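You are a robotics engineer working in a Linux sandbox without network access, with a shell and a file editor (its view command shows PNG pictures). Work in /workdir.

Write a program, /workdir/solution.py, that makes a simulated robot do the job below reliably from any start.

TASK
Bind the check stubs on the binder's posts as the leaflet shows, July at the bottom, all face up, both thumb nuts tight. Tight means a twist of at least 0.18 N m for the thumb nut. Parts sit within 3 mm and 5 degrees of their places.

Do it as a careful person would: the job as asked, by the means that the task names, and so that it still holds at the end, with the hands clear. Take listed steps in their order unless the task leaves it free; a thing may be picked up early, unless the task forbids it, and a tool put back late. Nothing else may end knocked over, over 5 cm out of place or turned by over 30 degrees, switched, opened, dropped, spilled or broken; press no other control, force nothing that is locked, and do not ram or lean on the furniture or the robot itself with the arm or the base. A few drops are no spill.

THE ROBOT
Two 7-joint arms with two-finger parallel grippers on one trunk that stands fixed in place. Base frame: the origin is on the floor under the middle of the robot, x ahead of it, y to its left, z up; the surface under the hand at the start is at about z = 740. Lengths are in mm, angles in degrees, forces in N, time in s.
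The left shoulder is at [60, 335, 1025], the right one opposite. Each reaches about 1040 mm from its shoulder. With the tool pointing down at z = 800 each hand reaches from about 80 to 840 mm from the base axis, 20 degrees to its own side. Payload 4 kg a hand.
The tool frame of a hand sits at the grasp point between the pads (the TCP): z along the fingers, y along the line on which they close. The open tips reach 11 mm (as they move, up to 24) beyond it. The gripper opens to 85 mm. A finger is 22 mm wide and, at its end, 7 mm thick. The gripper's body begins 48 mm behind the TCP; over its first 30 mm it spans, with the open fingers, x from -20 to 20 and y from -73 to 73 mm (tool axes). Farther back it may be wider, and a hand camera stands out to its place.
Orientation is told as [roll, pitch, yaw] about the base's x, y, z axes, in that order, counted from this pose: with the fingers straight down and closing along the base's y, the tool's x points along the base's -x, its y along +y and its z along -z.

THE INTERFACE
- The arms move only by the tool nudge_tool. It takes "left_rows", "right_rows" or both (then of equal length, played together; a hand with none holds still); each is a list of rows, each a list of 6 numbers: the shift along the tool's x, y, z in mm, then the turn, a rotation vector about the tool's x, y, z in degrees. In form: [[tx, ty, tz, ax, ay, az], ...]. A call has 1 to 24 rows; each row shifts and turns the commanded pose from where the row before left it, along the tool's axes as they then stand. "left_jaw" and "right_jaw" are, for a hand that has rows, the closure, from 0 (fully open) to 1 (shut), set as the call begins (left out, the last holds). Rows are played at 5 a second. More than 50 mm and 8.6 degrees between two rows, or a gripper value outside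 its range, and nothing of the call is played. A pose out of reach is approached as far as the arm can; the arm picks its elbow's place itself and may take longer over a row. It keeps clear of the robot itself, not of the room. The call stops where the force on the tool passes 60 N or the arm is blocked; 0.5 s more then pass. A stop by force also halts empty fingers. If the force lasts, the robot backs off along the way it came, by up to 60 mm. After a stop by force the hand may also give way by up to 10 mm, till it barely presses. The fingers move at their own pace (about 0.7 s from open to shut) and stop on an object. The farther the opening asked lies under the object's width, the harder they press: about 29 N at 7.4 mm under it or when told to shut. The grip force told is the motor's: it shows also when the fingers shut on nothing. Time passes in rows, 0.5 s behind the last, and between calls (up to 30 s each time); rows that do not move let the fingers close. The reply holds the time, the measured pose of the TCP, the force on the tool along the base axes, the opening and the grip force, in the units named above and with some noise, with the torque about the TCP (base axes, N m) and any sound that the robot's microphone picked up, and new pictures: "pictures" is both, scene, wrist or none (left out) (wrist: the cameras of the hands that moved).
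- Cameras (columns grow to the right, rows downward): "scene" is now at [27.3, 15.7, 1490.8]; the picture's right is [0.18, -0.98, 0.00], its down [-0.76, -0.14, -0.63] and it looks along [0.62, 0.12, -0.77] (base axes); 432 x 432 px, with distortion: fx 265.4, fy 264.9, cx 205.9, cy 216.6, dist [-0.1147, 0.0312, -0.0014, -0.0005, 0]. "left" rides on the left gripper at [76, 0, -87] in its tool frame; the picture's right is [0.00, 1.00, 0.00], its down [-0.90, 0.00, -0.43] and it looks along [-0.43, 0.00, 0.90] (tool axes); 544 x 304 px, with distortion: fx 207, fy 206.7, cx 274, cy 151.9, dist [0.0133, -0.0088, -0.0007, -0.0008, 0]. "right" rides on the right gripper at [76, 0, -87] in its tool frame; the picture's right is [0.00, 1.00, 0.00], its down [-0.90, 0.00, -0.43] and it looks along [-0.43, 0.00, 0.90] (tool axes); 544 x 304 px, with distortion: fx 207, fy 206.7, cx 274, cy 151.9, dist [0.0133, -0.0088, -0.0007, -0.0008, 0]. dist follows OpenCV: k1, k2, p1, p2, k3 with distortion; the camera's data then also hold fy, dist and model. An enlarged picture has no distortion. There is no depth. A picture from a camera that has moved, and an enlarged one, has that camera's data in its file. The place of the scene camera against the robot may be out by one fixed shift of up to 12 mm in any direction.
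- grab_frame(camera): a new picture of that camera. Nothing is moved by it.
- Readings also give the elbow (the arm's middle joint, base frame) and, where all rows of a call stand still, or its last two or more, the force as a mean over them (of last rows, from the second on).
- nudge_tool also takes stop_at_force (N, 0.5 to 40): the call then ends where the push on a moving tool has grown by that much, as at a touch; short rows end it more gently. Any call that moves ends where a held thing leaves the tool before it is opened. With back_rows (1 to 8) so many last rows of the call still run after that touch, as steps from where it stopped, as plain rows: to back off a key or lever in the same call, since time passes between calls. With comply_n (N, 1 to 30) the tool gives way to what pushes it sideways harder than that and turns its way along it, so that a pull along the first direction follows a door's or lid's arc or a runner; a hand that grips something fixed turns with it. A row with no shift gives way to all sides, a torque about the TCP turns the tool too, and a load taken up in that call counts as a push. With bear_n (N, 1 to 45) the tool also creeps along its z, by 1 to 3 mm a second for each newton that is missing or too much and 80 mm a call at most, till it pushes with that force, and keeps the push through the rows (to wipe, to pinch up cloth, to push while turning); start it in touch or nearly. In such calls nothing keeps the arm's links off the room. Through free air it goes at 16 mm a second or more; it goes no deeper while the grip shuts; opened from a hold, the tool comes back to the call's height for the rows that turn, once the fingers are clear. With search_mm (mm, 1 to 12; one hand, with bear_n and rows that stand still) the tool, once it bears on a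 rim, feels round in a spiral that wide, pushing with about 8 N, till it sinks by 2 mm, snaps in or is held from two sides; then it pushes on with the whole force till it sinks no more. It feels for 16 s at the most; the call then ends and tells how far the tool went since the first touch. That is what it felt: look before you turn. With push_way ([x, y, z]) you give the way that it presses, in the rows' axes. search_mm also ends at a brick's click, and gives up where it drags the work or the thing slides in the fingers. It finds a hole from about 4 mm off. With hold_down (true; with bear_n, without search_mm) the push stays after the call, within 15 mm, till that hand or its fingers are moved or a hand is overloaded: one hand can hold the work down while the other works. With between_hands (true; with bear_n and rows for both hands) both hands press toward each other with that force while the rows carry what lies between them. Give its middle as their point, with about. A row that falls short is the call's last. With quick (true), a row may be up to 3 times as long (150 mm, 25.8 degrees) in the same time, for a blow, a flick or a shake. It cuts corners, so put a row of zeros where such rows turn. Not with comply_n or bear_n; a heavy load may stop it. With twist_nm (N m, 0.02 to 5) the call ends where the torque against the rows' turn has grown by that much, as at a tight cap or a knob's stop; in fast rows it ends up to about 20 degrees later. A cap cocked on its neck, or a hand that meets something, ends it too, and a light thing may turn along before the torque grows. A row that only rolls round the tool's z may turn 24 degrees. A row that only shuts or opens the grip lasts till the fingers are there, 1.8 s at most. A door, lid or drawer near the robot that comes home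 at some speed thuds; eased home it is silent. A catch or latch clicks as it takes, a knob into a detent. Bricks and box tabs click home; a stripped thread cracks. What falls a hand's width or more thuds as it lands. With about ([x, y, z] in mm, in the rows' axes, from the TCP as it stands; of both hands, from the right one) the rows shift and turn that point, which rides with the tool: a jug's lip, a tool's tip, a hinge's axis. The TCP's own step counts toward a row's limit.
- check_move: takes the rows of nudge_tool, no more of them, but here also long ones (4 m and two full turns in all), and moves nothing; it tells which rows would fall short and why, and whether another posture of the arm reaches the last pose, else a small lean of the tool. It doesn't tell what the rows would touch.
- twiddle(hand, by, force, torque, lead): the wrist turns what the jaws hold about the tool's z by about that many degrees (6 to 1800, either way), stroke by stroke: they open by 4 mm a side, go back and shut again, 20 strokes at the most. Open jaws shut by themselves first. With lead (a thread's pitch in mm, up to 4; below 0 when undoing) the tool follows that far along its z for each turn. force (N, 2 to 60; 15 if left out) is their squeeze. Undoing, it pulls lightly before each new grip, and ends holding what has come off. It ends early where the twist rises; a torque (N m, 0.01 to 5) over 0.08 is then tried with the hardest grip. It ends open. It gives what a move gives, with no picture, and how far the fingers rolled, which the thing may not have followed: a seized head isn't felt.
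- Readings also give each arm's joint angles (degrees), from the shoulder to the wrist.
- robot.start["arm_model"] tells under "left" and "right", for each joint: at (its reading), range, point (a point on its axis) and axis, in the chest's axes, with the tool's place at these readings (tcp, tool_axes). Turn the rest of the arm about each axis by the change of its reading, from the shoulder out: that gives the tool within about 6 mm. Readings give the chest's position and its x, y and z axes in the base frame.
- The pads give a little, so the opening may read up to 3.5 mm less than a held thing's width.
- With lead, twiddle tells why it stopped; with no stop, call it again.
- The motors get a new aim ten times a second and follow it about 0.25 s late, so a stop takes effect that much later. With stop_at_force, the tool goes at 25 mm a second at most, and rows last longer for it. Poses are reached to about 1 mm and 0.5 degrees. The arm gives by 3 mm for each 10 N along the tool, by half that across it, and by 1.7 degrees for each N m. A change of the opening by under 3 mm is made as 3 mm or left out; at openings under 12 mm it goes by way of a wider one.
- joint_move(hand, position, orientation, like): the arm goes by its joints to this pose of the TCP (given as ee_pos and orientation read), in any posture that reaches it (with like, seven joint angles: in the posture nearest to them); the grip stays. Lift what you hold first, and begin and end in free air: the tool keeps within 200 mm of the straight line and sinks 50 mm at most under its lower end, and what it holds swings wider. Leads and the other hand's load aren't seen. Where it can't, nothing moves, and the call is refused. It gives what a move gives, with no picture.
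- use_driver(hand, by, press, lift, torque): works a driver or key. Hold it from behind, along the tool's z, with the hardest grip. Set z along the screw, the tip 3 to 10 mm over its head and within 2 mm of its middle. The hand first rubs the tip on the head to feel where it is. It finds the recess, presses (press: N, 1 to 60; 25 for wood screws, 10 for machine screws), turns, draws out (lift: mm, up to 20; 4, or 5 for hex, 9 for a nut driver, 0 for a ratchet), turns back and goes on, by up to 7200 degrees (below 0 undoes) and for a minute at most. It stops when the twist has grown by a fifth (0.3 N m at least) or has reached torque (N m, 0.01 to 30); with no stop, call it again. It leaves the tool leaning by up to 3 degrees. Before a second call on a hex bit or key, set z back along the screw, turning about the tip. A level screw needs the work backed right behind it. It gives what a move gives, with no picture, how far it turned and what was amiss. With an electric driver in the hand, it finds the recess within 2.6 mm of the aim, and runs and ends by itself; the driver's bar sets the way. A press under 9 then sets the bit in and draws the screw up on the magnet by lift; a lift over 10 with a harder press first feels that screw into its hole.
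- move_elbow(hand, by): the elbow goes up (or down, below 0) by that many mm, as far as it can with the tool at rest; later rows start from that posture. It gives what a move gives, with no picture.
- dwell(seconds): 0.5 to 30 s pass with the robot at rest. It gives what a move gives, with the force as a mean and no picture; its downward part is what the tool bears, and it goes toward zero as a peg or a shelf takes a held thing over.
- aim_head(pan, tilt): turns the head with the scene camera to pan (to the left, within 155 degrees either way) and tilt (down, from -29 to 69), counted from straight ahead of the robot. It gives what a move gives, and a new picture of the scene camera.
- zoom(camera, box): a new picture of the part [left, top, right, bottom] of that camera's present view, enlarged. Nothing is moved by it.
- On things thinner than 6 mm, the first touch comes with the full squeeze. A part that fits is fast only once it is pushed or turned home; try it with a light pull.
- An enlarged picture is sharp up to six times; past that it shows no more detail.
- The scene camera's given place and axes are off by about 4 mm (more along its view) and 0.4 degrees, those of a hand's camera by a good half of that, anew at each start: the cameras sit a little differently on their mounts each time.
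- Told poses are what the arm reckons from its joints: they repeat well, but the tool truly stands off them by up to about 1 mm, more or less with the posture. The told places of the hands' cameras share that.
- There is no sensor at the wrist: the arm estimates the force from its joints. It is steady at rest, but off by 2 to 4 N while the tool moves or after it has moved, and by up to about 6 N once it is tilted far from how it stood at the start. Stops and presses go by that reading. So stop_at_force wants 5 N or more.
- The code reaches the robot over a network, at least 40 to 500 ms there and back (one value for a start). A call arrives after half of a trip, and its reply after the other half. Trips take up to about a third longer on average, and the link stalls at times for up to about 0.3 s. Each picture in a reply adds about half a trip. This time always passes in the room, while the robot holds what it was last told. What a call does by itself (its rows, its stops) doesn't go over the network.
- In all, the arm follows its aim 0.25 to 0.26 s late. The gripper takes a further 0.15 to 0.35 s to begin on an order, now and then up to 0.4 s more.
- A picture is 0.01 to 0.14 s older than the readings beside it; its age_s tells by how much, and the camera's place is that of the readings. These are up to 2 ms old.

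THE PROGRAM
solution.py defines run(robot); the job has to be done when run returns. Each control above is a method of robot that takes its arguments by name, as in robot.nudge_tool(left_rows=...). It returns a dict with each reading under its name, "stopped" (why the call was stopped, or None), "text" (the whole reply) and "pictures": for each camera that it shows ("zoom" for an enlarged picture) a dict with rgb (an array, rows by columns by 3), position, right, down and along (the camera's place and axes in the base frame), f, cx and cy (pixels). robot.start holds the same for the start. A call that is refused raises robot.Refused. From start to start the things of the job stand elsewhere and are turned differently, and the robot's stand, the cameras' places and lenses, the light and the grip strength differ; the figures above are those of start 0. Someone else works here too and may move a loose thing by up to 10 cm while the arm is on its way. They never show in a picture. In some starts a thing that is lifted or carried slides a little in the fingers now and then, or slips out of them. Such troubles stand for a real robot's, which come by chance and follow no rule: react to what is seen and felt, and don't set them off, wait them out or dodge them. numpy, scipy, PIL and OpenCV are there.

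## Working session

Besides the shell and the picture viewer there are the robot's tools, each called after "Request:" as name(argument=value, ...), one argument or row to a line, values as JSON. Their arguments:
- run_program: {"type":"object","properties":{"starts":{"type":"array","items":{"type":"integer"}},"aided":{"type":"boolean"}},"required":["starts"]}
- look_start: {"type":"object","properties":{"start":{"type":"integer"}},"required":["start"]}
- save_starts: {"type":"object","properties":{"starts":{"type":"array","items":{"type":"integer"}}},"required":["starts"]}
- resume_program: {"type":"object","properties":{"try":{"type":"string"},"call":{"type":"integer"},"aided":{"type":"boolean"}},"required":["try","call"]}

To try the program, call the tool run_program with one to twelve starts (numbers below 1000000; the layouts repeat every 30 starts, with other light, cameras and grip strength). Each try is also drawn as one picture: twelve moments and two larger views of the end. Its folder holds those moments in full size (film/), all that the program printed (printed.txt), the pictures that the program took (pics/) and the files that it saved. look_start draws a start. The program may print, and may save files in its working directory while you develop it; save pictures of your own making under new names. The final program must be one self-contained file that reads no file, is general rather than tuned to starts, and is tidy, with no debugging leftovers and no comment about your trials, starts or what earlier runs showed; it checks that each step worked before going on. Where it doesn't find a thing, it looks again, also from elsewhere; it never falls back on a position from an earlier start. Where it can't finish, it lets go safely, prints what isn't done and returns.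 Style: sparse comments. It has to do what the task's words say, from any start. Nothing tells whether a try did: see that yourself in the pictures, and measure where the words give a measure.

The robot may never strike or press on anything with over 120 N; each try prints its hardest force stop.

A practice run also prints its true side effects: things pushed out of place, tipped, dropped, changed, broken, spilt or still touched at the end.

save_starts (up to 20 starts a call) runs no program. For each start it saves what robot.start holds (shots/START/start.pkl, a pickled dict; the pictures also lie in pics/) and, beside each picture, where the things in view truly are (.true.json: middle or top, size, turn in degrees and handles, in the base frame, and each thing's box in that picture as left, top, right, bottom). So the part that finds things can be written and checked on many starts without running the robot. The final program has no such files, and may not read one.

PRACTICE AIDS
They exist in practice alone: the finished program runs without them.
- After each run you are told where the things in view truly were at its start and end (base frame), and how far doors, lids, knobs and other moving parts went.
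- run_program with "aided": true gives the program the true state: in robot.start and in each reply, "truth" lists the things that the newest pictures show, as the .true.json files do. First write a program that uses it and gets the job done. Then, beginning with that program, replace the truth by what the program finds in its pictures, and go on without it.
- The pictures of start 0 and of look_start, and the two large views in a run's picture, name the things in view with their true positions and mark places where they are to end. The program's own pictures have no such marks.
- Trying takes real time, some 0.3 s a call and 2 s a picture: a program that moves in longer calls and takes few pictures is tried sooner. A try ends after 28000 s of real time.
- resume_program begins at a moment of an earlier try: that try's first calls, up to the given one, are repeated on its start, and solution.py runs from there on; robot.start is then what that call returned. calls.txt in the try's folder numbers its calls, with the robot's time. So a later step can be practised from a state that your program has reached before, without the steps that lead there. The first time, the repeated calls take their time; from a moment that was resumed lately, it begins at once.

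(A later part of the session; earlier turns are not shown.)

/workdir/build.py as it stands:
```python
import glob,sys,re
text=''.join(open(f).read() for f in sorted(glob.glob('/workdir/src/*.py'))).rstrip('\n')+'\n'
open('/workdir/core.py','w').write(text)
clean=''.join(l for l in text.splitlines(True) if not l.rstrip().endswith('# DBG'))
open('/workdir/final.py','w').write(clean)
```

```bash
cd /workdir && cat src/40_hand.py && sed -n 1,380p src/50_job.py
```

```text
# ---------------------------------------------------------------- the hands

STILL = [0.0] * 6
FULL = 85.0
PARK_JOINTS = [-55, 9, -46, 93, 7, 80, 97]
ARM = (275.0, 727.0)
WRIST = (0, 0, -309.5)


def tip_reach(opening):
    """How far the fingertips stand beyond the TCP."""
    return np.sqrt(57.15 ** 2 - (opening / 2 - 5.1) ** 2) - 32.5


def hull(opening):
    """Points on the outside of the gripper, its camera and the wrist."""
    jaw = opening / 2
    slices = [(0, 11, jaw + 7, 22), (0, 11, jaw + 11, 0), (0, 16, jaw + 30, -25), (0, 20, min(jaw + 42, 73), -50),
              (0, 20, min(jaw + 50, 73), -75), (0, 40, 55, -100), (78, 22, 24, -80), (78, 28, 24, -110),
              (25, 70, 45, -135), (0, 60, 60, -170), (0, 65, 65, -230)]
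    return np.concatenate([rectangle(half_x, half_y, 10)[:, 0] + (x, 0, z) for x, half_x, half_y, z in slices])


def fingertips(opening):
    """Points on the fingers' ends and a little way up, with a margin."""
    tip = grid(12, 4.5, 1.5) + (0, opening / 2 + 3.5, tip_reach(opening))
    tips = np.r_[tip, tip * (1, -1, 1)]
    return np.r_[tips, tips - (0, 0, 8)]


class Hand:
    def __init__(self, robot, readings, name):
        self.robot, self.readings, self.name = robot, readings, name
        self.side = 1 if name == "left" else -1
        self.shoulder = shift(60, 335 * self.side, 1025)
        self.rest = level(380, 440 * self.side, 1080, 90 * self.side) @ DOWN
        self.lens = View(robot.start["pictures"][name])
        self.mount = inv(self.pose) @ self.lens.told
        self.fix = np.eye(4)
        self.aim = self.pose
        self.hold = np.eye(4)
        self.stuck = False

    def read(self, key):
        return self.readings[f"{self.name}_{key}"]

    @property
    def pose(self):
        pose = shift(*self.read("ee_pos"))
        pose[:3, :3] = Rotation.from_euler("xyz", self.read("orientation"), degrees=True).as_matrix()
        return pose @ DOWN

    @property
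    def load(self):
        """The pose of the part in the jaws."""
        return self.pose @ self.hold

    def call(self, control, **arguments):
        reply = getattr(self.robot, control)(**arguments)
        self.readings.update(reply)
        return reply

    def play(self, rows, opening=None, **options):
        """Plays rows; returns why they were stopped, if they were."""
        if opening is not None:
            options[f"{self.name}_jaw"] = float(np.clip(1 - opening / FULL, 0, 1))
        for start in range(0, len(rows), 24):
            batch = [[float(v) for v in row] for row in rows[start:start + 24]]
            stopped = self.call("nudge_tool", **{f"{self.name}_rows": batch}, **options)["stopped"]
            for row in batch:
                self.aim = self.aim @ twist(row)
            miss = untwist(inv(self.aim) @ self.pose)
            if not stopped and (np.linalg.norm(miss[:3]) > 20 or np.linalg.norm(miss[3:]) > 6):
                stopped, self.stuck = "the arm fell short", True
                note(self, "SHORT", self.aim, miss, text=True)  # DBG
            if stopped:
                self.aim = self.pose
                return stopped
        return None

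    def azimuth(self, pose):
        dx, dy = pose[:2, 3] - self.shoulder[:2, 3]
        return np.degrees(np.arctan2(dy, dx)) * self.side

    def winding(self, pose):
        """The tool's yaw against the arm's plane; the wrist allows about 10 to 345."""
        return (self.side * lean_and_yaw(pose)[1] - self.azimuth(pose)) % 360

    def upright(self, x, y, z, winding):
        return level(x, y, z, self.side * (winding + self.azimuth(shift(x, y)))) @ DOWN

    def stretch(self, pose):
        return np.linalg.norm(apply(pose, WRIST) - self.shoulder[:3, 3])

    def reaches(self, pose):
        return ARM[0] <= self.stretch(pose) <= ARM[1]

    def leaned(self, pose, pivot=None):
        """The pose, leant toward the shoulder or away from it as far as the arm's length asks."""
        pivot = shift(*(pose if pivot is None else pivot)[:3, 3]) @ turn(z=self.side * self.azimuth(pose))
        for angle in np.arange(0, 60, 0.5) * np.sign(np.mean(ARM) - self.stretch(pose)):
            leaning = pivot @ turn(y=angle) @ inv(pivot) @ pose
            if self.reaches(leaning):
                break
        return leaning

    def path(self, start, goal, speed):
        (lean, yaw), (last_lean, last_yaw) = lean_and_yaw(start), lean_and_yaw(goal)
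        spin = wrap(last_yaw - yaw)
        if abs(spin) > 25:
            wound = self.winding(goal) + self.azimuth(goal) - self.winding(start) - self.azimuth(start)
            spin += 360 * round((self.side * wound - spin) / 360)
        way = goal[:3, 3] - start[:3, 3]
        count = int(max(np.linalg.norm(way) / (speed / 5), np.hypot(spin, np.linalg.norm(last_lean - lean)) / 8)) + 1
        return [shift(*start[:3, 3] + way * share) @ turn(*lean + (last_lean - lean) * share) @ turn(z=yaw + spin * share) @ DOWN
                for share in np.arange(1, count + 1) / count]

    def rows(self, goals, speed):
        poses = [self.aim]
        for goal in goals:
            poses += self.path(poses[-1], goal, speed)
        return [untwist(inv(a) @ b) for a, b in zip(poses, poses[1:])]

    def move(self, *goals, speed=200.0, opening=None, **options):
        stopped = self.play(self.rows(goals, speed) + [STILL] * 2, opening, **options)
        miss = untwist(inv(self.aim) @ self.pose)
        if np.abs(miss).max() > 3.5 or stopped and not options: note(self, "missed", goals[-1], self.winding(goals[-1]), miss, text=True)  # DBG
        self.aim = self.aim @ twist(miss * (1.0 if np.linalg.norm(miss[:3]) > 1.0 else 0.5))
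        return stopped

    def roll(self, by, step, opening=None, **options):
        count = int(abs(by) / step) + 1
        return self.play([[0, 0, 0, 0, 0, by / count]] * count, opening, **options)

    def raised(self, pose, height):
        return self.leaned(shift(z=max(0.0, height - pose[2, 3])) @ pose)

    def set_jaws(self, opening):
        self.play([STILL] * 5, opening)

    def home(self):
        self.call("joint_move", hand=self.name, position=self.rest[:3, 3].tolist(),
                  orientation=[0, 0, 90 * self.side], like=PARK_JOINTS)
        self.aim, self.stuck = self.rest, False

    def holds(self, part):
        return self.read("gripper_force") > 3 and abs(self.read("opening") - part.width + 1) < 4

    def look(self, points=None):
        """A picture, enlarged to the given points of the room."""
        if points is None:
            return View(self.robot.grab_frame(camera=self.name)["pictures"][self.name], self.fix)
        pixels = self.lens.project(points, self.pose @ self.mount @ self.fix)
        return View(enlarge(self.robot, self.name, pixels, self.lens.size), self.fix)


# ---------------------------------------------------------------- the job

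CRUISE = POST_TOP + 50
LOW = TABLE + 65
BERTH = 170.0
NUT_DOWN = POST_TOP + 1
MEETING = shift(430, 0, 935)
JIGGLES = ((0, 0, 0), (0, 0.6, 0), (0, -0.6, 0), (0.6, 0, 0), (-0.6, 0, 0))
TRIES = 24


class Trouble(Exception):
    """A step did not work."""


class Missing(Trouble):
    """A thing is not to be seen from anywhere."""


class Job:
    def __init__(self, robot):
        self.robot = robot
        readings = dict(robot.start)
        self.hands = [Hand(robot, readings, name) for name in ("left", "right")]
        self.sheets = make_sheets()
        self.washers, self.nuts = make_rings()
        self.done, self.lifted, self.tight = [], set(), set()
        self.spots, self.bad_grips, self.drag_goals, self.failures = {}, [], [], 0
        self.stack = Stack()
        self.binder = self.leaflet = None
        self.scene_shift = np.eye(4)

    # Moving about

    def detour(self, pose):
        """A point in front of the leaflet, for a pose beside it."""
        back = apply(inv(self.leaflet), pose[:3, 3])[1] + 60
        return [shift(*self.leaflet[:3, 1] * -back) @ pose] if back > 20 and pose[2, 3] < 1050 else []

    def travel(self, hand, goal, opening=None, height=CRUISE):
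        for other in self.hands:
            if other is not hand and apart(other.aim, other.rest) > 5 and goal is not hand.rest:
                self.travel(other, other.rest)
        rise, over = hand.raised(hand.aim, height), hand.raised(goal, height)
        way = self.detour(rise) + self.detour(over) if apart(rise, over) > 60 else []
        stopped = hand.move(rise, *way, over, hand.leaned(goal), opening=opening)
        if stopped:
            raise Trouble(stopped)

    def carry(self, hand, goal):
        """Brings a part to the goal, low over the table except near the binder."""
        line_ = np.linspace(hand.aim[:2, 3], goal[:2, 3])
        near = np.flatnonzero(np.linalg.norm(line_ - self.face()[:2, 3], axis=1) < BERTH)
        if len(near) and near[0] > 0:
            self.travel(hand, shift(*line_[near[0] - 1] - goal[:2, 3], LOW - goal[2, 3]) @ goal, height=LOW)
        self.travel(hand, goal, height=CRUISE if len(near) else LOW)

    def park(self):
        for hand in self.hands:
            if apart(hand.aim, hand.rest) > 5:
                self.travel(hand, hand.rest)

    def unwind(self, hand):
        """Brings an arm that has run into the end of a joint back to its usual posture."""
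        with suppress(Trouble):
            self.travel(hand, shift(*hand.rest[:3, 3] - hand.aim[:3, 3]) @ hand.aim, height=CRUISE + 80)
        hand.home()

    def nearest(self, pose):
        return min(self.hands, key=lambda hand: apart(hand.shoulder, pose))

    def overhead(self, hand, pose, height):
        """A tool pose over a sheet's pose, the way round that suits the wrist."""
        tools = [level(*pose[:2, 3], height, yaw_of(pose) + flip) @ DOWN for flip in (0, 180)]
        return min(tools, key=lambda tool: abs(hand.winding(tool) - 175))

    # Looking over the table

    def head_view(self):
        self.park()
        whole = View(self.robot.aim_head(pan=0, tilt=52)["pictures"]["scene"])
        view = self.shifted(View(panorama(self.robot, "scene", whole, REGION, 900)))
        self.leaflet = find_leaflet(view)
        return view

    def shifted(self, view):
        return View(view.picture, inv(view.told) @ self.scene_shift @ view.told)

    def overviews(self):
        """Views of the whole table, each with whether it is the head's."""
        yield self.head_view(), True
        stands = [(hand, level(540, 250 * hand.side, 1050, yaw * hand.side) @ DOWN) for hand in self.hands for yaw in (90, -90)]
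        if self.binder is not None:
            hand = self.nearest(self.binder)
            stands.insert(0, (hand, level(*self.face()[:2, 3], 1010, 180) @ DOWN))
        for hand, stand in stands:
            self.travel(hand, stand)
            yield View(panorama(self.robot, hand.name, hand.look(), REGION, 380), hand.fix), False
            self.park()

    def survey(self, view, from_head):
        """Notes where the loose parts seem to be; returns further places worth a look for each ring."""
        face = self.face()
        homes = np.array([sheet.home[:2, 3] for sheet in self.sheets if sheet.home is not None] or [AREA[:2, 3]])

        def is_free(pose):
            x, y = view.cast(face, apply(inv(face), pose[:3, 3]))
            return not behind_leaflet(view, self.leaflet, pose[:3, 3]) and (abs(x) > 60 or abs(y) > 27)

        def onto_stack(pose, height):
            plane = shift(z=height - face[2, 3]) @ face
            x, y = view.cast(plane, apply(inv(plane), pose[:3, 3]))
            return level(*apply(plane, (x, y, 0)), yaw_of(pose)) if abs(x) < 60 and abs(y) < 30 else pose

        def is_near(pose):
            return (pose[:2, 3] > homes.min(0) - (120, 150)).all() and (pose[:2, 3] < homes.max(0) + (300, 150)).all()

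        sheets, hunches = [sheet for sheet in self.sheets if sheet not in self.done], {}
        for sheet, match in zip(sheets, find_sheets(view, sheets, is_free) if sheets else []):
            spots = [] if match is None else [match]
            if from_head and sheet.tint is not None:
                spots = [onto_stack(patch, POST_TOP) for patch in find_patches(view, self.leaflet, sheet)[:3]] + spots
            elif from_head and spots:
                sheet.tint = colour_at(view, match, sheet.face)
                sheet.home = level(*match[:2, 3], BAR_TOP, yaw_of(match))
            self.spots[sheet] = distinct(spots)
        for rings in (self.washers, self.nuts) if not sheets else ():
            ring = rings[0]
            circles = [pair for pair in find_rings(view, ring, shift(z=2) @ AREA, AREA_HALF) if is_free(pair[0])]
            circles = sorted(circles + find_rings(view, ring, face, (62, 26)), key=second, reverse=True)
            patches = [(onto_stack(patch, face[2, 3] + ring.thick), 0) for patch in find_patches(view, self.leaflet, ring)]
            found = [(pose, score) for pose, score in circles + patches if self.is_loose(ring, pose) and is_near(pose)]
            spots = distinct(pose for pose, score in found if score > 0.56)
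            hunches.update(dict.fromkeys(rings, distinct(map(first, found))[len(spots):][:3]))
            self.spots.update(dict.fromkeys(rings, spots[:3]))
            note(self, "rings", [(p[:3, 3], s) for p, s in found][:4])  # DBG
        note(self, "survey", [len(v) for v in self.spots.values()], view=view)  # DBG
        return hunches

    def is_loose(self, ring, pose):
        return all(apart(pose, self.binder @ shift(post)) > 12
                   for post, other in self.stack.rings.items() if other.thick >= ring.thick)

    def guesses(self, part):
        """Places to look for a part: from the last survey, then from new ones."""
        hunches, views = [], self.overviews()
        while True:
            while self.spots.get(part):
                yield self.spots[part].pop(0)
            yield from hunches
            view = next(views, None)
            if view is None:
                return
            hunches = self.survey(*view).get(part, [])

    # Measuring the binder

    def face(self):
        return self.binder @ self.stack.to_face()

    def confirm_binder(self, sight, *stacks):
        """Looks for the binder with sight(): where it last was, else wherever it seems to be now."""
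        last = self.binder
        if last is not None and sight():
            return
        for view, _ in self.overviews():
            for stack in (self.stack, *stacks):
                self.binder = find_binder(view, self.leaflet, stack)
                if self.binder is not None and sight():
                    return
                self.binder = last
        raise Missing("the binder is not to be seen")

    def sight_binder(self, hand):
        """Finds the binder by its top layer; the hand is empty."""
        face = self.face()
        self.travel(hand, self.overhead(hand, face, max(CRUISE, self.stack.height + 95)))
        view = hand.look(corners(face, self.stack.top.half, 35))
        turns = np.arange(-20, 21, 2)
        pose, score = search(view, face, self.stack.outline(), 32, 1.0, np.r_[turns, turns + 180])
        pose, quality = fit([(view, self.stack.top_edges())], pose, FLAT, (2, 1, 0.6))
        note(self, "sight", pose, score, quality, view=view, show=[(pose, self.stack.top.outline)])  # DBG
        if quality > 0.5:
            self.binder = pose @ inv(self.stack.to_face())
        return quality > 0.5

    def sight_posts(self, hand, posts=POSTS, reach=7, leeway=1.5):
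        """Measures the tips of the posts; returns the sightings, or None."""
        sights = []
        for x in posts:
            tip = self.binder @ shift(x)
            view = hand.look(np.r_[corners(tip, (3, 3), reach), corners(tip @ shift(z=-12), (3, 3), reach)])
            tip, quality = find_tip(view, tip, reach)
            note(self, "tip", tip, quality, view=view, show=[(tip, post_outline(view, tip))], quiet=quality > 0.6)  # DBG
            if quality < 0.45:
                return None
            sights.append((view, x, tip[:3, 3]))
        if len(posts) == 1:
            self.binder = level(*sights[0][2], yaw_of(self.binder)) @ shift(-posts[0])
            return sights
        a, b = sights[0][2], sights[1][2]
        if abs(np.linalg.norm(b - a) - 2 * POST_X) > leeway:
            return None
        self.binder = level(*(a + b) / 2, np.degrees(np.arctan2(*(b - a)[1::-1])))
        return sights

    def calibrate(self, hand, needed):
        """Finds how the hand's camera sits on its mount, from the posts seen from several sides."""
        self.confirm_binder(lambda: self.sight_binder(hand))
        sights = []
        for winding, lift in ((70, 35), (160, 70), (250, 35), (160, 35)):
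            if hand.move(hand.leaned(hand.upright(*self.binder[:2, 3], POST_TOP + lift, winding) @ shift(-25))):
                return False
            sights += self.sight_posts(hand, reach=12, leeway=6.0) or []

        def errors(guess):
            binder = level(*guess[6:8], POST_TOP, guess[8])
            misses = [(view.project(apply(binder, (x, 0, 0)), view.told @ twist(guess[:6])) - view.project(tip))
                      * view.grain(tip) / 0.1 for view, x, tip in sights]
            return np.concatenate(misses + [guess[:3] / 2, guess[3:6] / 0.25])

        best = least_squares(errors, [0] * 6 + [*self.binder[:2, 3], yaw_of(self.binder)], loss="soft_l1")
        note(self, "calib", best.x, len(sights), np.abs(best.fun).max() / 10)  # DBG
        good = (np.abs(best.fun[:-6]).reshape(-1, 2) < 7).all(1)
        if good.sum() >= 5:
            hand.fix = twist(best.x[:6])
            self.binder = level(*best.x[6:8], POST_TOP, best.x[8])
        return good.sum() >= needed

    # Taking a part

    def sheet_grips(self, hand, sheet, pose):
        """Grips across a sheet; thin ones are taken with level jaws that reach down to the lower edge."""
        if sheet.thick < 5:
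            roll = np.degrees(np.arctan2(pose[2, 1], pose[2, 2]))
            pose = pose @ turn(x=-roll) @ shift(z=-sheet.half[1] * abs(np.sin(np.radians(roll))))
        for flip in (0, 180):
            for aside in (0, -15, 15, -30, 30, -45, 45):
                grip = level(aside, 0, -sheet.depth, flip) @ DOWN @ shift(z=-tip_reach(sheet.width))
                tool = hand.leaned(pose @ grip)
                winding = max(abs(hand.winding(end) - 175) for end in (tool, self.binder @ grip))
                yield winding / 160 + max(0, winding - 165) + abs(aside) / 45 + 0.4 * (abs(aside) > 20), tool

    def ring_grips(self, hand, ring, pose):
        """Grips across a ring, leaning only about the line on which the jaws close."""
        on_edge = tilt_of(pose) > ON_EDGE
        ways = []
        for pitch in (0, 6, -6, 10, -10, 14, -14, 18, -18, 22, -22, 27, -27, 33, -33, 40, -40):
            for aside in (0, -3, 3, -5.5, 5.5):
                middle = aside + np.clip(pitch / 2.5, -5, 5)
                depth = ring.depth - ring.thick / 2 - 11 * abs(np.sin(np.radians(pitch)))
                if abs(middle) < 7:
                    ways.append((abs(aside) / 100 + abs(pitch) / 80,
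                                 shift(middle, 0, depth) @ turn(y=pitch) @ shift(z=-tip_reach(ring.width))))
        for winding in range(15, 341, 5):
            upright = hand.upright(*apply(pose, (0, 0, -ring.thick / 2)), winding)
            x, y, z = pose[:3, 2] @ upright[:3, :3]
            square = upright if on_edge else upright @ turn(y=np.degrees(np.arctan(x / z)))
            for cost, way in ways if abs(y) < 0.2 else ():
                if hand.reaches(shift(z=8) @ square @ way):
                    yield cost + abs(winding - 170) / 3000 + 3 * abs(y) + 0.3 * (on_edge and x < 0), square @ way

    def room(self, points):
        """At least how far points are from the stack and the leaflet."""
        return min(self.stack.gap(apply(inv(self.binder), points)).min(), leaflet_gap(self.leaflet, points).min() - 8)

    def crowding(self, tool, body):
        points = apply(tool, body)
        return max(0, 4 - self.room(points)) / 4 + max(0, TABLE + 25 - points[body[:, 2] < -40, 2].min()) / 10

    def best_grip(self, hand, part, pose, clutter=None):
        """The tool pose that takes the part best, or None."""
        body, tips = hull(part.gape), fingertips(part.gape)
        grips = (self.sheet_grips if isinstance(part, Sheet) else self.ring_grips)(hand, part, pose)
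        best = (np.inf, None)
        for cost, tool in sorted(grips, key=first):
            if cost > best[0]:
                break
            sight = np.linspace(pose[:3, 3], apply(shift(z=40) @ tool @ hand.mount, (0, 0, 0)), 20)[4:]
            cost += self.crowding(tool, body) + max(0, 14 - self.room(sight)) / 25
            cost += sum(np.exp(-(apart(tool, bad) / 5) ** 2) for bad in self.bad_grips if abs(tool[:3, 1] @ bad[:3, 1]) > 0.96)
            if clutter:
                cost += hindrance(clutter(apply(tool, tips))) + abs(wrap(yaw_of(tool) - yaw_of(hand.aim))) / 1500
            best = min(best, (cost, tool), key=first)
        return best[1]

    def is_wanted(self, view, part, pose):
        """Whether the thing at pose is this part, and loose."""
        if isinstance(part, Ring):
            return self.is_loose(part, pose)
        colour = colour_at(view, pose, part.face)
        gaps = {other: colour_gap(colour, other.colour) for other in self.sheets if other not in self.done}
        note(self, "colour", colour, gaps[part], min(gaps.values()))  # DBG
        return gaps[part] < min(0.5, min(gaps.values()) + 0.12)

    def clutter(self, view, part, pose):
        return find_clutter(view, part, pose, [corners(sheet.home, sheet.half, -5) for sheet in self.sheets
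                                               if sheet.home is not None and sheet not in self.lifted | {part}])

    def is_clear(self, tool, opening):
        return self.room(apply(tool, hull(opening))) > -1

    def viewpoint(self, hand, part, tool, lifts, backs):
        """The first pose over a grip that is clear of the stack and the leaflet, or None."""
        if tool is None:
            return None
        stands = (hand.leaned(shift(z=lift) @ tool @ shift(-back)) for lift in lifts for back in backs)
        return next((stand for stand in stands if self.is_clear(shift(z=-8) @ stand, part.gape + 10)), None)

    def inspect(self, hand, part, guess):
        """Measures a part from two places; returns its pose and a grip for it, or None."""
        sheet = isinstance(part, Sheet)
        stand = self.viewpoint(hand, part, self.best_grip(hand, part, guess), (110, 140, 170),
                               (0, 25, -25) if sheet else (35, 15, -10, -35))
        if stand is None:
            return None
        self.travel(hand, stand, part.gape)
        far = hand.look(corners(guess, part.half, 35))
        rough = locate([far], part, guess, 34)
        note(self, "far " + part.name, rough, view=far, show=[(guess, part.outline) if rough is None else (rough, part.edges(far, rough))])  # DBG
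        if rough is None or not self.is_wanted(far, part, rough):
            return None
        pose = upper_side(part, flatten(rough, 3 if sheet else 18))
        clutter = self.clutter(far, part, pose)
        stand = self.viewpoint(hand, part, self.best_grip(hand, part, pose, clutter), (40, 60, 80, 100, 120), (0,))
        if stand is None:
            return None
        self.travel(hand, stand, height=max(hand.aim[2, 3], CRUISE))
        near = hand.look(corners(pose, part.half, 14))
        pose = locate([far, near], part, rough, 10)
        note(self, "near", pose, view=near, show=[] if pose is None else [(pose, part.edges(near, pose))], truth=part)  # DBG
        if pose is None or not TABLE - 3 < apply(pose, (0, 0, -part.thick / 2))[2] < POST_TOP + 25:
            return None
        pose = flatten(pose, 3 if sheet else 8)
        if sheet and not is_printed(near, pose) and not is_printed(far, pose):
            pose = other_side(part, pose)
        return pose, self.best_grip(hand, part, upper_side(part, pose), clutter)

    def drag(self, hand, part, pose, grip):
        """Slides a part to where the jaws have room for it, with the fingertips pressed on it."""
        self.travel(hand, hand.raised(hand.aim, CRUISE + 30))
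        clutter = self.clutter(hand.look(), part, pose)
        rim, body, tips = apply(pose, part.border[::3, 0]), hull(part.gape + 14), fingertips(part.gape + 6)
        grip = shift(*pose[:2, 3] - grip[:2, 3]) @ grip

        def step_cost(step):
            swept = rim + np.linspace(0, 1, 30)[:, None, None] * step
            moved = shift(*step) @ grip
            return (min(3, self.crowding(moved, body) / 2) + hindrance(clutter(apply(moved, tips)))
                    + 12 * (clutter(swept).max(0) ** 2).mean()
                    + max(0, min(0, self.room(rim)) - self.room(swept.reshape(-1, 3)))
                    + sum(np.exp(-(apart(moved, goal) / 25) ** 2) for goal in self.drag_goals)
                    + np.linalg.norm(step) / 150 + max(0, 300 - moved[0, 3]) / 10)

        def press_cost(tool):
            return self.crowding(tool, hull(0.0)) + apart(tool, pose) / 60 + abs(hand.winding(tool) - 175) / 1000

        step = min(np.concatenate([circle(length, count=36)[:, 0] for length in (15, 25, 40, 55, 75)]), key=step_cost)
        points = apply(pose, grid(0.4 * part.half[0], 0.4 * part.half[1], 0.4 * part.half[1]))
        press = min((hand.leaned(hand.upright(*point, winding) @ turn(y=pitch)) @ shift(z=-tip_reach(0.0))
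                     for point in points for winding in range(25, 326, 15) for pitch in (0, -12, 12)), key=press_cost)
        note(self, "drag", pose, step, step_cost(step), press, self.is_clear(press, 0.0), view=hand.look(), show=[(shift(*step) @ pose, part.border)])  # DBG
        if self.is_clear(press, 0.0):
            self.travel(hand, hand.raised(press, CRUISE), 0.0)
            hand.move(shift(z=-15) @ press, speed=25, stop_at_force=5)
            if abs(hand.pose[2, 3] - press[2, 3]) < 12:
                hand.move(hand.leaned(shift(*step) @ hand.aim), speed=25, bear_n=6)
        self.drag_goals.append(shift(*step) @ pose)
        self.failures = 0
        self.spots[part].insert(0, level(*pose[:3, 3] + 0.7 * step, yaw_of(pose)))

    def grasp(self, hand, part, tool):
        """Feels down beside the part and shuts the jaws on it; returns how far the floor kept them short."""
        longer = tip_reach(part.width) - tip_reach(part.gape)
        doubt = 0.0 if isinstance(part, Sheet) else 3.0
        if hand.move(hand.leaned(shift(z=part.depth + 8) @ tool), speed=60, stop_at_force=12):
            raise Trouble(f"the way to the {part.name} is blocked")
        hand.move(shift(z=-longer - 1.5 - doubt) @ tool, speed=12, stop_at_force=6)
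        short = hand.pose[2, 3] + longer - tool[2, 3]
        note(self, "down", short, hand.read("force"), hand.readings["stopped"])  # DBG
```

```bash
cd /workdir && sed -n 380,790p src/50_job.py
```

```text
        note(self, "down", short, hand.read("force"), hand.readings["stopped"])  # DBG
        if short > max(4.0, part.depth - 2.5):
            raise Trouble(f"the way to the {part.name} is blocked")
        hand.move(shift(z=max(-doubt, short + (0.3 if part.thick > 3 else -0.7))) @ tool, speed=25)
        hand.set_jaws(part.squeeze)
        note(self, "shut", hand.read("opening"), hand.read("gripper_force"), hand.read("force"))  # DBG
        if not hand.holds(part):
            raise Trouble(f"no grip on the {part.name}")
        return short

    def fetch(self, part):
        """Finds a part and lifts it; returns the hand and whether its grip is fit for threading."""
        sheet = isinstance(part, Sheet)
        for guess in self.guesses(part):
            hand = self.nearest(guess)
            pose, tool = self.inspect(hand, part, guess) or (None, None)
            if tool is None:
                continue
            if self.failures >= 2 or not self.is_clear(tool, part.gape) or sheet and abs(pose[2, 1]) > 0.6:
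                self.drag(hand, part, upper_side(part, pose), tool)
                raise Trouble(f"there was no room to take the {part.name}")
            if sheet and part.home is not None and apart(part.home, pose) < 12 and part not in self.lifted:
                part.home = level(*pose[:2, 3], BAR_TOP, yaw_of(pose))
            self.lifted.add(part)
            self.spots[part].insert(0, level(*pose[:3, 3], yaw_of(pose)))
            self.bad_grips.append(tool)
            self.failures += 1
            short = self.grasp(hand, part, tool)
            hand.hold = inv(hand.pose) @ upper_side(part, pose)
            if hand.move(hand.leaned(shift(z=20) @ hand.aim), speed=60) or not hand.holds(part):
                raise Trouble(f"the {part.name} slipped out")
            self.spots[part].pop(0)
            self.bad_grips, self.drag_goals, self.failures = [], [], 0
            if not sheet and tilt_of(pose) > ON_EDGE:
                # Laid down leaning, a ring that stood on its edge falls flat.
                hand.hold = shift(z=tip_reach(part.width) - 5) @ turn(y=-57) @ DOWN @ shift(z=part.thick / 2)
                return hand, False
            if pose[2, 2] < 0:
                return self.turn_over(hand, part), False
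            askew = part.thick < 5 and (short > 3 or abs(pose[2, 1]) > 0.07) if sheet else tilt_of(pose) > 4
            return hand, not askew and abs(inv(hand.hold)[0, 3]) < 22
        raise Missing(f"the {part.name} is not to be seen")

    def turn_over(self, hand, part):
        """Passes the held part to the other hand, which takes it from behind; returns that hand."""
        sheet = isinstance(part, Sheet)
        other = self.hands[hand is self.hands[0]]
        grip = inv(hand.hold)
        self.travel(hand, hand.upright(*MEETING[:3, 3] + (0, 120 * hand.side, 0), 180 + 30))
        if hand.move(MEETING @ turn(x=-90 * hand.side) @ turn(z=180 - yaw_of(grip)) @ grip) or not hand.holds(part):
            raise Trouble(f"the {part.name} slipped out")
        back = other_side(part, hand.load)
        aside, depth = (np.copysign(30, grip[0, 3]), part.depth) if sheet else (0, 7)
        tools = [back @ level(aside, 0, -depth, spin) @ DOWN @ shift(z=-tip_reach(part.width))
                 for spin in ((0, 180) if sheet else (90 - yaw_of(grip), 270 - yaw_of(grip)))]
        tool = max(tools, key=lambda tool: tool[0 if sheet else 2, 0])
        if other.move(tool @ shift(z=-60), opening=part.width + 20) or other.move(tool, speed=25, stop_at_force=10):
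            other.move(tool @ shift(z=-60))
            raise Trouble(f"the other hand does not get at the {part.name}")
        other.set_jaws(part.squeeze)
        note(self, "handed", other.read("opening"), other.read("force"), hand.read("opening"), hand.read("force"), view=View(self.robot.grab_frame(camera="scene")["pictures"]["scene"]))  # DBG
        giver, taker = (hand, other) if other.holds(part) else (other, hand)
        giver.set_jaws(part.width + 20)
        giver.move(giver.aim @ shift(z=-60), giver.rest)
        other.hold = inv(other.pose) @ back
        taker.move(taker.upright(*MEETING[:3, 3] + (0, 120 * taker.side, 0), 180 + 30))
        if not other.holds(part):
            raise Trouble(f"the other hand did not get the {part.name}")
        return other

    def set_down(self, hand, part):
        """Lays the held part down: a ring between free bars, a sheet on them or, if need be, on a bundle."""
        sheet = isinstance(part, Sheet)
        places = []
        for other in self.sheets:
            free = other is part or other in self.done
            if other.home is not None and (free or sheet and min(part.thick, other.thick) > 5):
                height = part.thick + (other.thick * (not free) if sheet else -8)
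                places += [shift(-6 * free) @ other.home @ level(0, 0, height, spin)
                           for spin in range(0, 360, 180 if sheet else 15)]
        grip = inv(hand.hold)

        def cost(place):
            tool = place @ grip
            return (apart(tool, hand.aim) + abs(hand.winding(tool) - hand.winding(hand.aim)) / 4
                    + 1000 * (not hand.reaches(tool) or abs(hand.winding(tool) - 175) > 160)
                    + 300 * self.crowding(tool, hull(part.gape)) + 40 * place[2, 3])

        place = min(places, key=cost)
        self.carry(hand, shift(z=30) @ place @ grip)
        hand.move(hand.leaned(shift(z=0.5) @ place @ grip), speed=20, stop_at_force=8)
        hand.set_jaws(part.gape)
        self.spots[part].insert(0, place)
        note(self, "set down", place, hand.pose, hand.read("force"))  # DBG

    def let_go(self, part):
        """Frees the jaws and lifts them clear."""
        for hand in self.hands:
            if hand.holds(part) and hand.load[2, 3] > TABLE + 30:
                with suppress(Trouble):
                    self.set_down(hand, part)
            if apart(hand.aim, hand.rest) > 5:
                if hand.read("gripper_force") > 3 and hand.read("opening") > 3:
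                    hand.set_jaws(part.gape)
                hand.move(hand.raised(hand.aim, CRUISE))
            if hand.stuck:
                self.unwind(hand)

    # Putting a part on the posts

    def sight_held(self, hand, part, reach):
        """Measures how the part sits in the jaws; returns how far its holes have moved in them."""
        if not hand.holds(part):
            raise Trouble(f"the {part.name} slipped out")
        sheet = isinstance(part, Sheet)
        last = hand.load
        view = hand.look(corners(last, part.half, reach + 2))
        fits = []
        for sinks, pitches in (((0,), (0,)), ((-4, -2, 0, 2), (-12, -8, -5, -2.5, 0, 2.5, 5, 8, 12) if sheet else (0,))):
            poses = [last @ shift(z=sink) @ turn(y=pitch) for sink in sinks for pitch in pitches]
            pose, _ = best_match(view, poses, part.flanks, (reach, 3) if sheet else reach, part.res / 2)
            fits.append(fit([(view, part.flanks)], pose, (3, 3, 3, 0, 3, 2) if sheet else (3, 3, 3, 2, 2, 0),
                            (3, 1.5, 0.8, 0.5, 0.3, 0.3)))
            if fits[0][1] > 0.8:
                break
        pose, quality = max(fits, key=second)
        note(self, "held", untwist(inv(last) @ pose), [q for _, q in fits], view=view, show=[(pose, part.flanks)])  # DBG
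        if quality < 0.55:
            raise Trouble(f"the {part.name} sits badly in the jaws")
        hand.hold = inv(hand.pose) @ flatten(pose, 2.0 if sheet else 4.0)
        return np.abs(apply(hand.load, part.holes[:, 0]) - apply(last, part.holes[:, 0])).max()

    def seat(self, hand, part, post):
        """The part's pose on the binder, with its underside level with the posts' tips."""
        if isinstance(part, Sheet):
            return shift(0, -HOLE_Y, part.thick)

        def cost(seat):
            tool = self.binder @ seat @ inv(hand.hold)
            winding = hand.winding(tool)
            return (tilt_of(inv(tool) @ hand.leaned(tool)) + abs(winding - hand.winding(hand.aim)) / 100
                    + max(0, abs(winding - 175) - 155))

        return min((level(post, 0, part.thick, spin) for spin in range(0, 360, 10)), key=cost)

    def deliver(self, hand, part, post):
        """Threads the held part on its post or posts, lowers it and lets go."""
        sheet = isinstance(part, Sheet)
        seat = self.seat(hand, part, post)

        def tool(lift, aside=(0, 0, 0)):
            place = self.binder @ shift(*aside) @ shift(z=lift) @ seat
            return hand.leaned(place @ inv(hand.hold), place @ shift(z=-part.thick))

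        def sight_posts():
            self.carry(hand, shift(*self.binder[:3, 1] * -45 * sheet) @ tool(32) @ shift(-35))
            return self.sight_posts(hand) if sheet else self.sight_posts(hand, (post,))

        for _ in range(3):
            self.confirm_binder(sight_posts)
            self.sight_held(hand, part, 9)
            hand.move(tool(15), tool(5), speed=80)
            self.sight_held(hand, part, 4)
            holes = part.holes[:, 0]
            miss = np.abs(apply(hand.load, holes) - apply(self.binder @ seat, holes))[:, :2].max()
            note(self, "miss", miss)  # DBG
            if miss > 1.0:
                hand.move(tool(3), speed=25)
            hand.move(tool(-5), speed=10, stop_at_force=7)
            moved = self.sight_held(hand, part, 4)
            depth = POST_TOP + part.thick - hand.load[2, 3]
            note(self, "enter", moved, depth, untwist(inv(self.binder @ seat) @ hand.load), hand.read("force"))  # DBG
            if moved < 2.0 and depth > 2.5:
                break
            hand.move(tool(12), speed=50)
        else:
            raise Trouble(f"the {part.name} does not go on")
        if part in self.nuts:
            hand.move(tool(-11), speed=6, stop_at_force=6)
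        else:
            self.lower(hand, part, tool)
        note(self, "low", hand.load[2, 3] - self.stack.level_of(part), hand.read("force"), hand.read("opening"), hand.readings["stopped"])  # DBG
        hand.set_jaws(part.gape)

    def lower(self, hand, part, tool):
        """Lowers a threaded part to just over the stack, jiggling it where it catches under the thread."""
        low = self.stack.height - POST_TOP + 1 + max(0, part.depth - part.thick)
        for aside in JIGGLES:
            lift = hand.load[2, 3] - part.thick - POST_TOP
            if lift < low + 3 or not hand.holds(part):
                return
            if any(aside):
                note(self, "caught", lift, aside, untwist(inv(tool(lift)) @ hand.pose))  # DBG
                hand.move(tool(min(lift + 3, -4), aside), speed=25)
            hand.move(tool(low, aside), speed=25, stop_at_force=8)

    def lies_right(self, hand, part, post, enough):
        """Whether the part is seen where it belongs."""
        sheet = isinstance(part, Sheet)
        if sheet:
            place = self.face() @ shift(z=part.thick)
            self.travel(hand, self.overhead(hand, place, CRUISE) @ shift(-15), part.gape)
        else:
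            place = self.binder @ shift(post, 0, self.stack.level_of(part) - POST_TOP)
            self.travel(hand, hand.upright(*place[:2, 3], CRUISE, hand.winding(hand.aim)), part.gape)
        view = hand.look(corners(place, part.half, 12))
        slack = (2, 2, 2, 0, 0, 2) if sheet else (2, 2, 0, 0, 0, 0)
        pose, quality = fit([(view, part.border)], place, slack, (1.5, 1, 0.6, 0.5) if sheet else (3, 2, 1, 0.6))
        off = np.abs(untwist(inv(place) @ pose))
        colour = colour_at(view, pose, part.face)
        note(self, "seated", off, quality, colour, colour_gap(colour, part.colour), colour_gap(colour, self.stack.top.colour), view=view, show=[(pose, part.border)])  # DBG
        return (quality > enough and (off < (2.5, 2.5, 3.5, 1, 1, 2.5)).all()
                and colour_gap(colour, part.colour) < colour_gap(colour, self.stack.top.colour) + 0.25)

    def is_seated(self, hand, part, post, enough=0.76):
        """Checks the part's place, allowing for a binder that has moved."""
        def sight():
            if post is not None:
                return self.sight_binder(hand)
            self.travel(hand, self.overhead(hand, self.face(), CRUISE) @ shift(-15))
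            return self.sight_posts(hand)

        if self.lies_right(hand, part, post, enough):
            return True
        last = self.binder
        with suppress(Missing):
            self.confirm_binder(sight, self.stack.plus(part, post))
        return np.abs(untwist(inv(last) @ self.binder)).max() > 0.7 and self.lies_right(hand, part, post, enough)

    def press(self, hand, part, post):
        """Pushes a part that hangs on the posts down with the fingertips; returns whether they got down."""
        if isinstance(part, Sheet):
            opening, tool = 0.0, self.overhead(hand, self.binder @ shift(0, 2), POST_TOP)
        else:
            opening, tool = 10.0, hand.upright(*apply(self.binder, (post, 0, 0)), hand.winding(hand.aim))
        self.travel(hand, shift(z=45) @ tool, opening)
        depth = POST_TOP - self.stack.level_of(part) - tip_reach(opening) + 1
        hand.move(hand.leaned(shift(z=-depth) @ tool), speed=20, stop_at_force=10)
        left = apply(hand.pose, (0, 0, tip_reach(opening)))[2] - self.stack.level_of(part)
        note(self, "press", left, hand.read("force"))  # DBG
        hand.move(hand.raised(hand.aim, CRUISE))
        return left < 3

    def try_mounting(self, part, post):
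        hand, firm = self.fetch(part)
        for _ in range(2):
            if not firm:
                self.set_down(hand, part)
                hand, firm = self.fetch(part)
        self.deliver(hand, part, post)
        if not self.is_seated(hand, part, post):
            if not (self.press(hand, part, post) and self.is_seated(hand, part, post, 0.55)):
                raise Trouble(f"the {part.name} is not in place")

    def mount(self, part, post=None):
        self.bad_grips, self.drag_goals, self.failures, searches = [], [], 0, 0
        for _ in range(TRIES):
            try:
                self.try_mounting(part, post)
                break
            except Trouble as trouble:
                print(f"Trying again: {trouble}")
                note(self, "TROUBLE", truth=part, scene=True)  # DBG
                searches += isinstance(trouble, Missing)
                self.let_go(part)
                with suppress(Trouble):
                    if self.is_seated(self.nearest(self.binder), part, post):
                        break
                if searches == 2:
                    raise
        else:
            raise Trouble(f"the {part.name} could not be put on")
        self.done.append(part)
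        self.stack = self.stack.plus(part, post)

    # The thumb nuts

    def sight_nut(self, hand, post):
        """Finds the binder anew and returns how high the nut's face is."""
        nut = self.nuts[0]
        self.confirm_binder(lambda: self.sight_binder(hand))
        place = self.binder @ shift(post, 0, 4)
        sights = []
        for height, back in ((CRUISE, 35), (CRUISE - 10, 0)):
            self.travel(hand, hand.upright(*place[:2, 3], height, 165) @ shift(-back), nut.gape)
            view = hand.look(corners(place, nut.half, 10))
            sights.append((view, search(view, place, nut.outline, 8, 0.3)[0]))
        pose = level(*crossing(sights), yaw_of(place))
        pose, quality = fit([(view, nut.outline) for view, _ in sights], pose, (5, 5, 5, 0, 0, 0), (1.5, 1, 0.6, 0.4))
        note(self, "nut", untwist(inv(place) @ pose), pose[2, 3], quality, view=view, show=[(pose, nut.outline)])  # DBG
        if quality < 0.5 or apart(pose, place) > 4:
            raise Trouble("the thumb nut is not on its post")
        self.binder = shift(*(pose[:2, 3] - place[:2, 3])) @ self.binder
        return pose[2, 3]

    def stroke(self, hand, post, by, face):
        """Turns a nut while pressing the binder on the table; returns the twist and how far the jaws sank."""
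        nut = self.nuts[0]
        wound = winding = hand.winding(hand.aim)
        while not 20 <= winding - by * hand.side <= 330:
            winding += 45 * hand.side
        if winding != wound:
            hand.roll((wound - winding) * hand.side, 23.5)
        centre = apply(self.binder, (post, 0, 0))[:2]
        tool = hand.upright(*centre, face + 14, winding)
        for _ in range(4):
            if hand.move(tool):
                raise Trouble("the hand cannot get at the thumb nut")
            if apart(hand.pose, tool) < 0.9 and abs(hand.pose[2, 3] - tool[2, 3]) < 1.5:
                break
        hand.play([STILL] * 4, 0.0)
        if not hand.holds(nut):
            raise Trouble("no grip on the thumb nut")
        push, before = float(np.clip(0.38 * hand.read("gripper_force"), 6, 13)), hand.pose[2, 3]
        stopped = hand.roll(by, 23.5 if by > 60 else 7, bear_n=push)
        held, sunk = hand.read("moment")[2], before - hand.pose[2, 3]
        a = (hand.read("force")[2], hand.read("opening"), hand.read("gripper_force"))  # DBG
        hand.play([STILL] * 2, nut.gape + 1)
        hand.aim = hand.upright(*centre, hand.pose[2, 3] - push / 2, winding - by * hand.side)
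        note(self, "stroke", by, face, held - hand.read("moment")[2], sunk, a, stopped)  # DBG
        return held - hand.read("moment")[2], sunk

    def screw_down(self, hand, post):
        """Screws a nut on in ever shorter strokes; returns whether it has come to a firm stop."""
        left = 360 * max(0.0, self.sight_nut(hand, post) - NUT_DOWN)
        self.travel(hand, hand.upright(*apply(self.binder, (post, 0, 40)), 175 + 135 * hand.side))
        torque, signs = 0.0, int(post in self.tight)
        for _ in range(30):
            if signs or left < 700 and torque > 0.2:
                by = 8
            elif left < 150 or torque > 0.09:
                by = 27
            else:
                by = 90 if left < 550 else 270
            torque, sunk = self.stroke(hand, post, by, NUT_DOWN + np.clip(left / 360, 0, 6))
            left -= by
            if left < 700:
                signs += int(torque >= 0.25) + int(sunk > 1.2 + by / 100)
            if signs >= 2 and torque >= 0.25 or signs >= 4 and torque >= 0.21:
                return True
        return False

    def tighten(self, post):
        hand = self.nearest(self.binder @ shift(post))
        for _ in range(4):
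            try:
                if self.screw_down(hand, post) and self.sight_nut(hand, post) < NUT_DOWN + 1.8:
                    self.tight.add(post)
                    return
            except Trouble as trouble:
                print(f"Trying again: {trouble}")
                hand.set_jaws(self.nuts[0].gape)
            self.tight.discard(post)
        raise Trouble("a thumb nut does not get tight")

    # The whole

    def prepare(self):
        for hand in self.hands:
            hand.home()
        view = self.head_view()
        self.binder = seen = find_binder(view, self.leaflet, self.stack)
        for hand in self.hands:
            if not any(self.calibrate(hand, needed) for needed in (8, 8, 7, 6)):
                raise Trouble("the posts are not to be seen")
        if seen is not None and apart(seen, self.binder) < 28:
            self.scene_shift = shift(*(self.binder[:2, 3] - seen[:2, 3]))
            self.leaflet = self.scene_shift @ self.leaflet
        self.survey(self.shifted(view), True)
        note(self, "scene", self.scene_shift[:2, 3], truth=Base)  # DBG

    def run(self):
        self.prepare()
        for sheet in self.sheets:
            self.mount(sheet)
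        self.survey(self.head_view(), True)
        for rings in (self.washers, self.nuts):
            for ring, post in zip(rings, POSTS):
                self.mount(ring, post)
        for post in POSTS + POSTS[:1]:
            self.tighten(post)
        self.park()

    def give_up(self, reason):
        print(f"Stopped: {reason}")
        for part in self.sheets + self.washers + self.nuts:
            if part not in self.done:
                print(f"Not done: putting on the {part.name}")
        for _ in set(POSTS) - self.tight:
            print("Not done: tightening a thumb nut")
        with suppress(Trouble, self.robot.Refused):
            for part in self.sheets + self.washers + self.nuts:
                if any(hand.holds(part) for hand in self.hands) and part not in self.done:
                    self.let_go(part)
            if self.leaflet is not None:
                self.park()


def run(robot):
    job = Job(robot)
    try:
        job.run()
    except (Trouble, robot.Refused) as trouble:
        job.give_up(trouble)
```

```bash
cd /workdir && cp -r src src_v4 && python build.py && cp final.py solution.py && python -c "import solution" && grep -c "" solution.py && grep -n "note(" solution.py; cat inject.py stub_inject.py
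```

```text
1658
"""dev only: drop parts on purpose"""
import core, numpy as np, zlib, builtins
from core import *
def arm(robot,plan,tighten=False):
    """plan(rng, part) -> list of mishaps"""
    rng=np.random.default_rng(zlib.crc32(repr(robot.start['left_ee_pos']).encode()+robot.start['pictures']['scene']['rgb'][:9].tobytes()))
    deliver,mount=Job.deliver,Job.mount
    st={'todo':[],'job':None}
    core.print=lambda *a: core.note(st['job'],'PRINT',*a)
    if not tighten: Job.tighten=lambda s,p:None
    def my_mount(self,part,post=None):
        st['job']=self; st['todo']=list(plan(rng,part)); st['did']=[]
        t0=self.hands[0].readings['t']
        if st['todo'][:1]==['guess']:
            st['did'].append(st['todo'].pop(0)); a=rng.uniform(0,6.28); r=rng.uniform(35,100)
            self.spots[part]=[shift(r*np.cos(a),r*np.sin(a))@p for p in self.spots[part]]
        try:
            mount(self,part,post)
            if st['did']: builtins.print('ok',part.name[:6],*st['did'],int(self.hands[0].readings['t']-t0))
        except Trouble as t:
            builtins.print('GAVE UP',part.name[:6],*st['did'],t); core.note(self,'GAVEUP',truth=part,scene=True); self.done.append(part)
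    def my_deliver(self,hand,part,post):
        if not st['todo']: return deliver(self,hand,part,post)
        kind=st['todo'].pop(0); st['did'].append(kind)
        core.note(self,'INJECT',part.name,kind)
        if kind=='binder':
            a=rng.choice([0,3.14])+rng.uniform(-.4,.4); r=rng.uniform(20,70)
            self.binder=shift(r*np.cos(a),r*np.sin(a))@self.binder@turn(z=rng.uniform(-20,20))
            return deliver(self,hand,part,post)
        seat=self.seat(hand,part,post); sheet=isinstance(part,Sheet)
        tool=shift(z=32)@self.binder@seat@inv(hand.hold)
        goal=hand.leaned(shift(*self.binder[:3,1]*-45*sheet)@tool@shift(-35))
        def drop(rows=None):
            hand.play([STILL]*3 if rows is None else rows,part.width+7); hand.play([STILL]*3,part.squeeze)
        if kind=='flip':
            hand=self.turn_over(hand,part); self.set_down(hand,part)
        elif kind=='edge':
            hand.hold=hand.hold@shift(z=-7)@turn(z=-yaw_of(hand.hold))@turn(y=0)@shift(z=7)
            home=self.sheets[int(rng.integers(9))].home
            self.travel(hand,hand.upright(*home[:2,3],830,180))
            t=hand.upright(*home[:2,3],762,180)@turn(y=-68*rng.choice([1]))@shift(z=-18)
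            s=t if t[2,0]>0 else hand.upright(*home[:2,3],762,180)@turn(y=68)@shift(z=-18)
            hand.move(shift(z=40)@s); hand.move(s,speed=20,stop_at_force=6); drop()
        elif kind=='way':
            start=hand.aim; share=rng.uniform(0.1,1.0)
            stop=shift(*(goal[:2,3]-start[:2,3])*(share-1))@goal
            if apart(stop,self.face())>BERTH: stop=shift(z=LOW-stop[2,3])@stop
            step=np.r_[unit(goal[:2,3]-start[:2,3]),0]*min(60,apart(goal,stop))
            self.carry(hand,stop)
            drop(hand.rows([hand.leaned(shift(*step)@hand.aim)],100))
        elif kind=='near':
            a=rng.uniform(0,6.28); r=rng.uniform(45,95)
            self.carry(hand,shift(*self.face()[:2,3]+r*np.array([np.cos(a),np.sin(a)])-goal[:2,3])@goal); drop()
        elif kind=='sight':
            self.carry(hand,goal); drop()
        elif kind=='beside':
            off=rng.choice([-1,1])*(37+part.half[1])
            p=self.face()@shift(rng.uniform(-30,30),off)
            self.carry(hand,shift(*p[:2,3]-(tool@hand.hold)[:2,3],-20)@tool); drop()
        raise Trouble('injected')
    Job.deliver,Job.mount=my_deliver,my_mount
import sys; sys.path.insert(0,'/workdir')
import core, inject
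def plan(rng,part):
    if rng.random()<0.35: return []
    return [str(rng.choice(['way','way','way','near','near','sight','beside','binder','guess']))]
def run(robot):
    inject.arm(robot,plan,tighten=False)
    core.run(robot)
```

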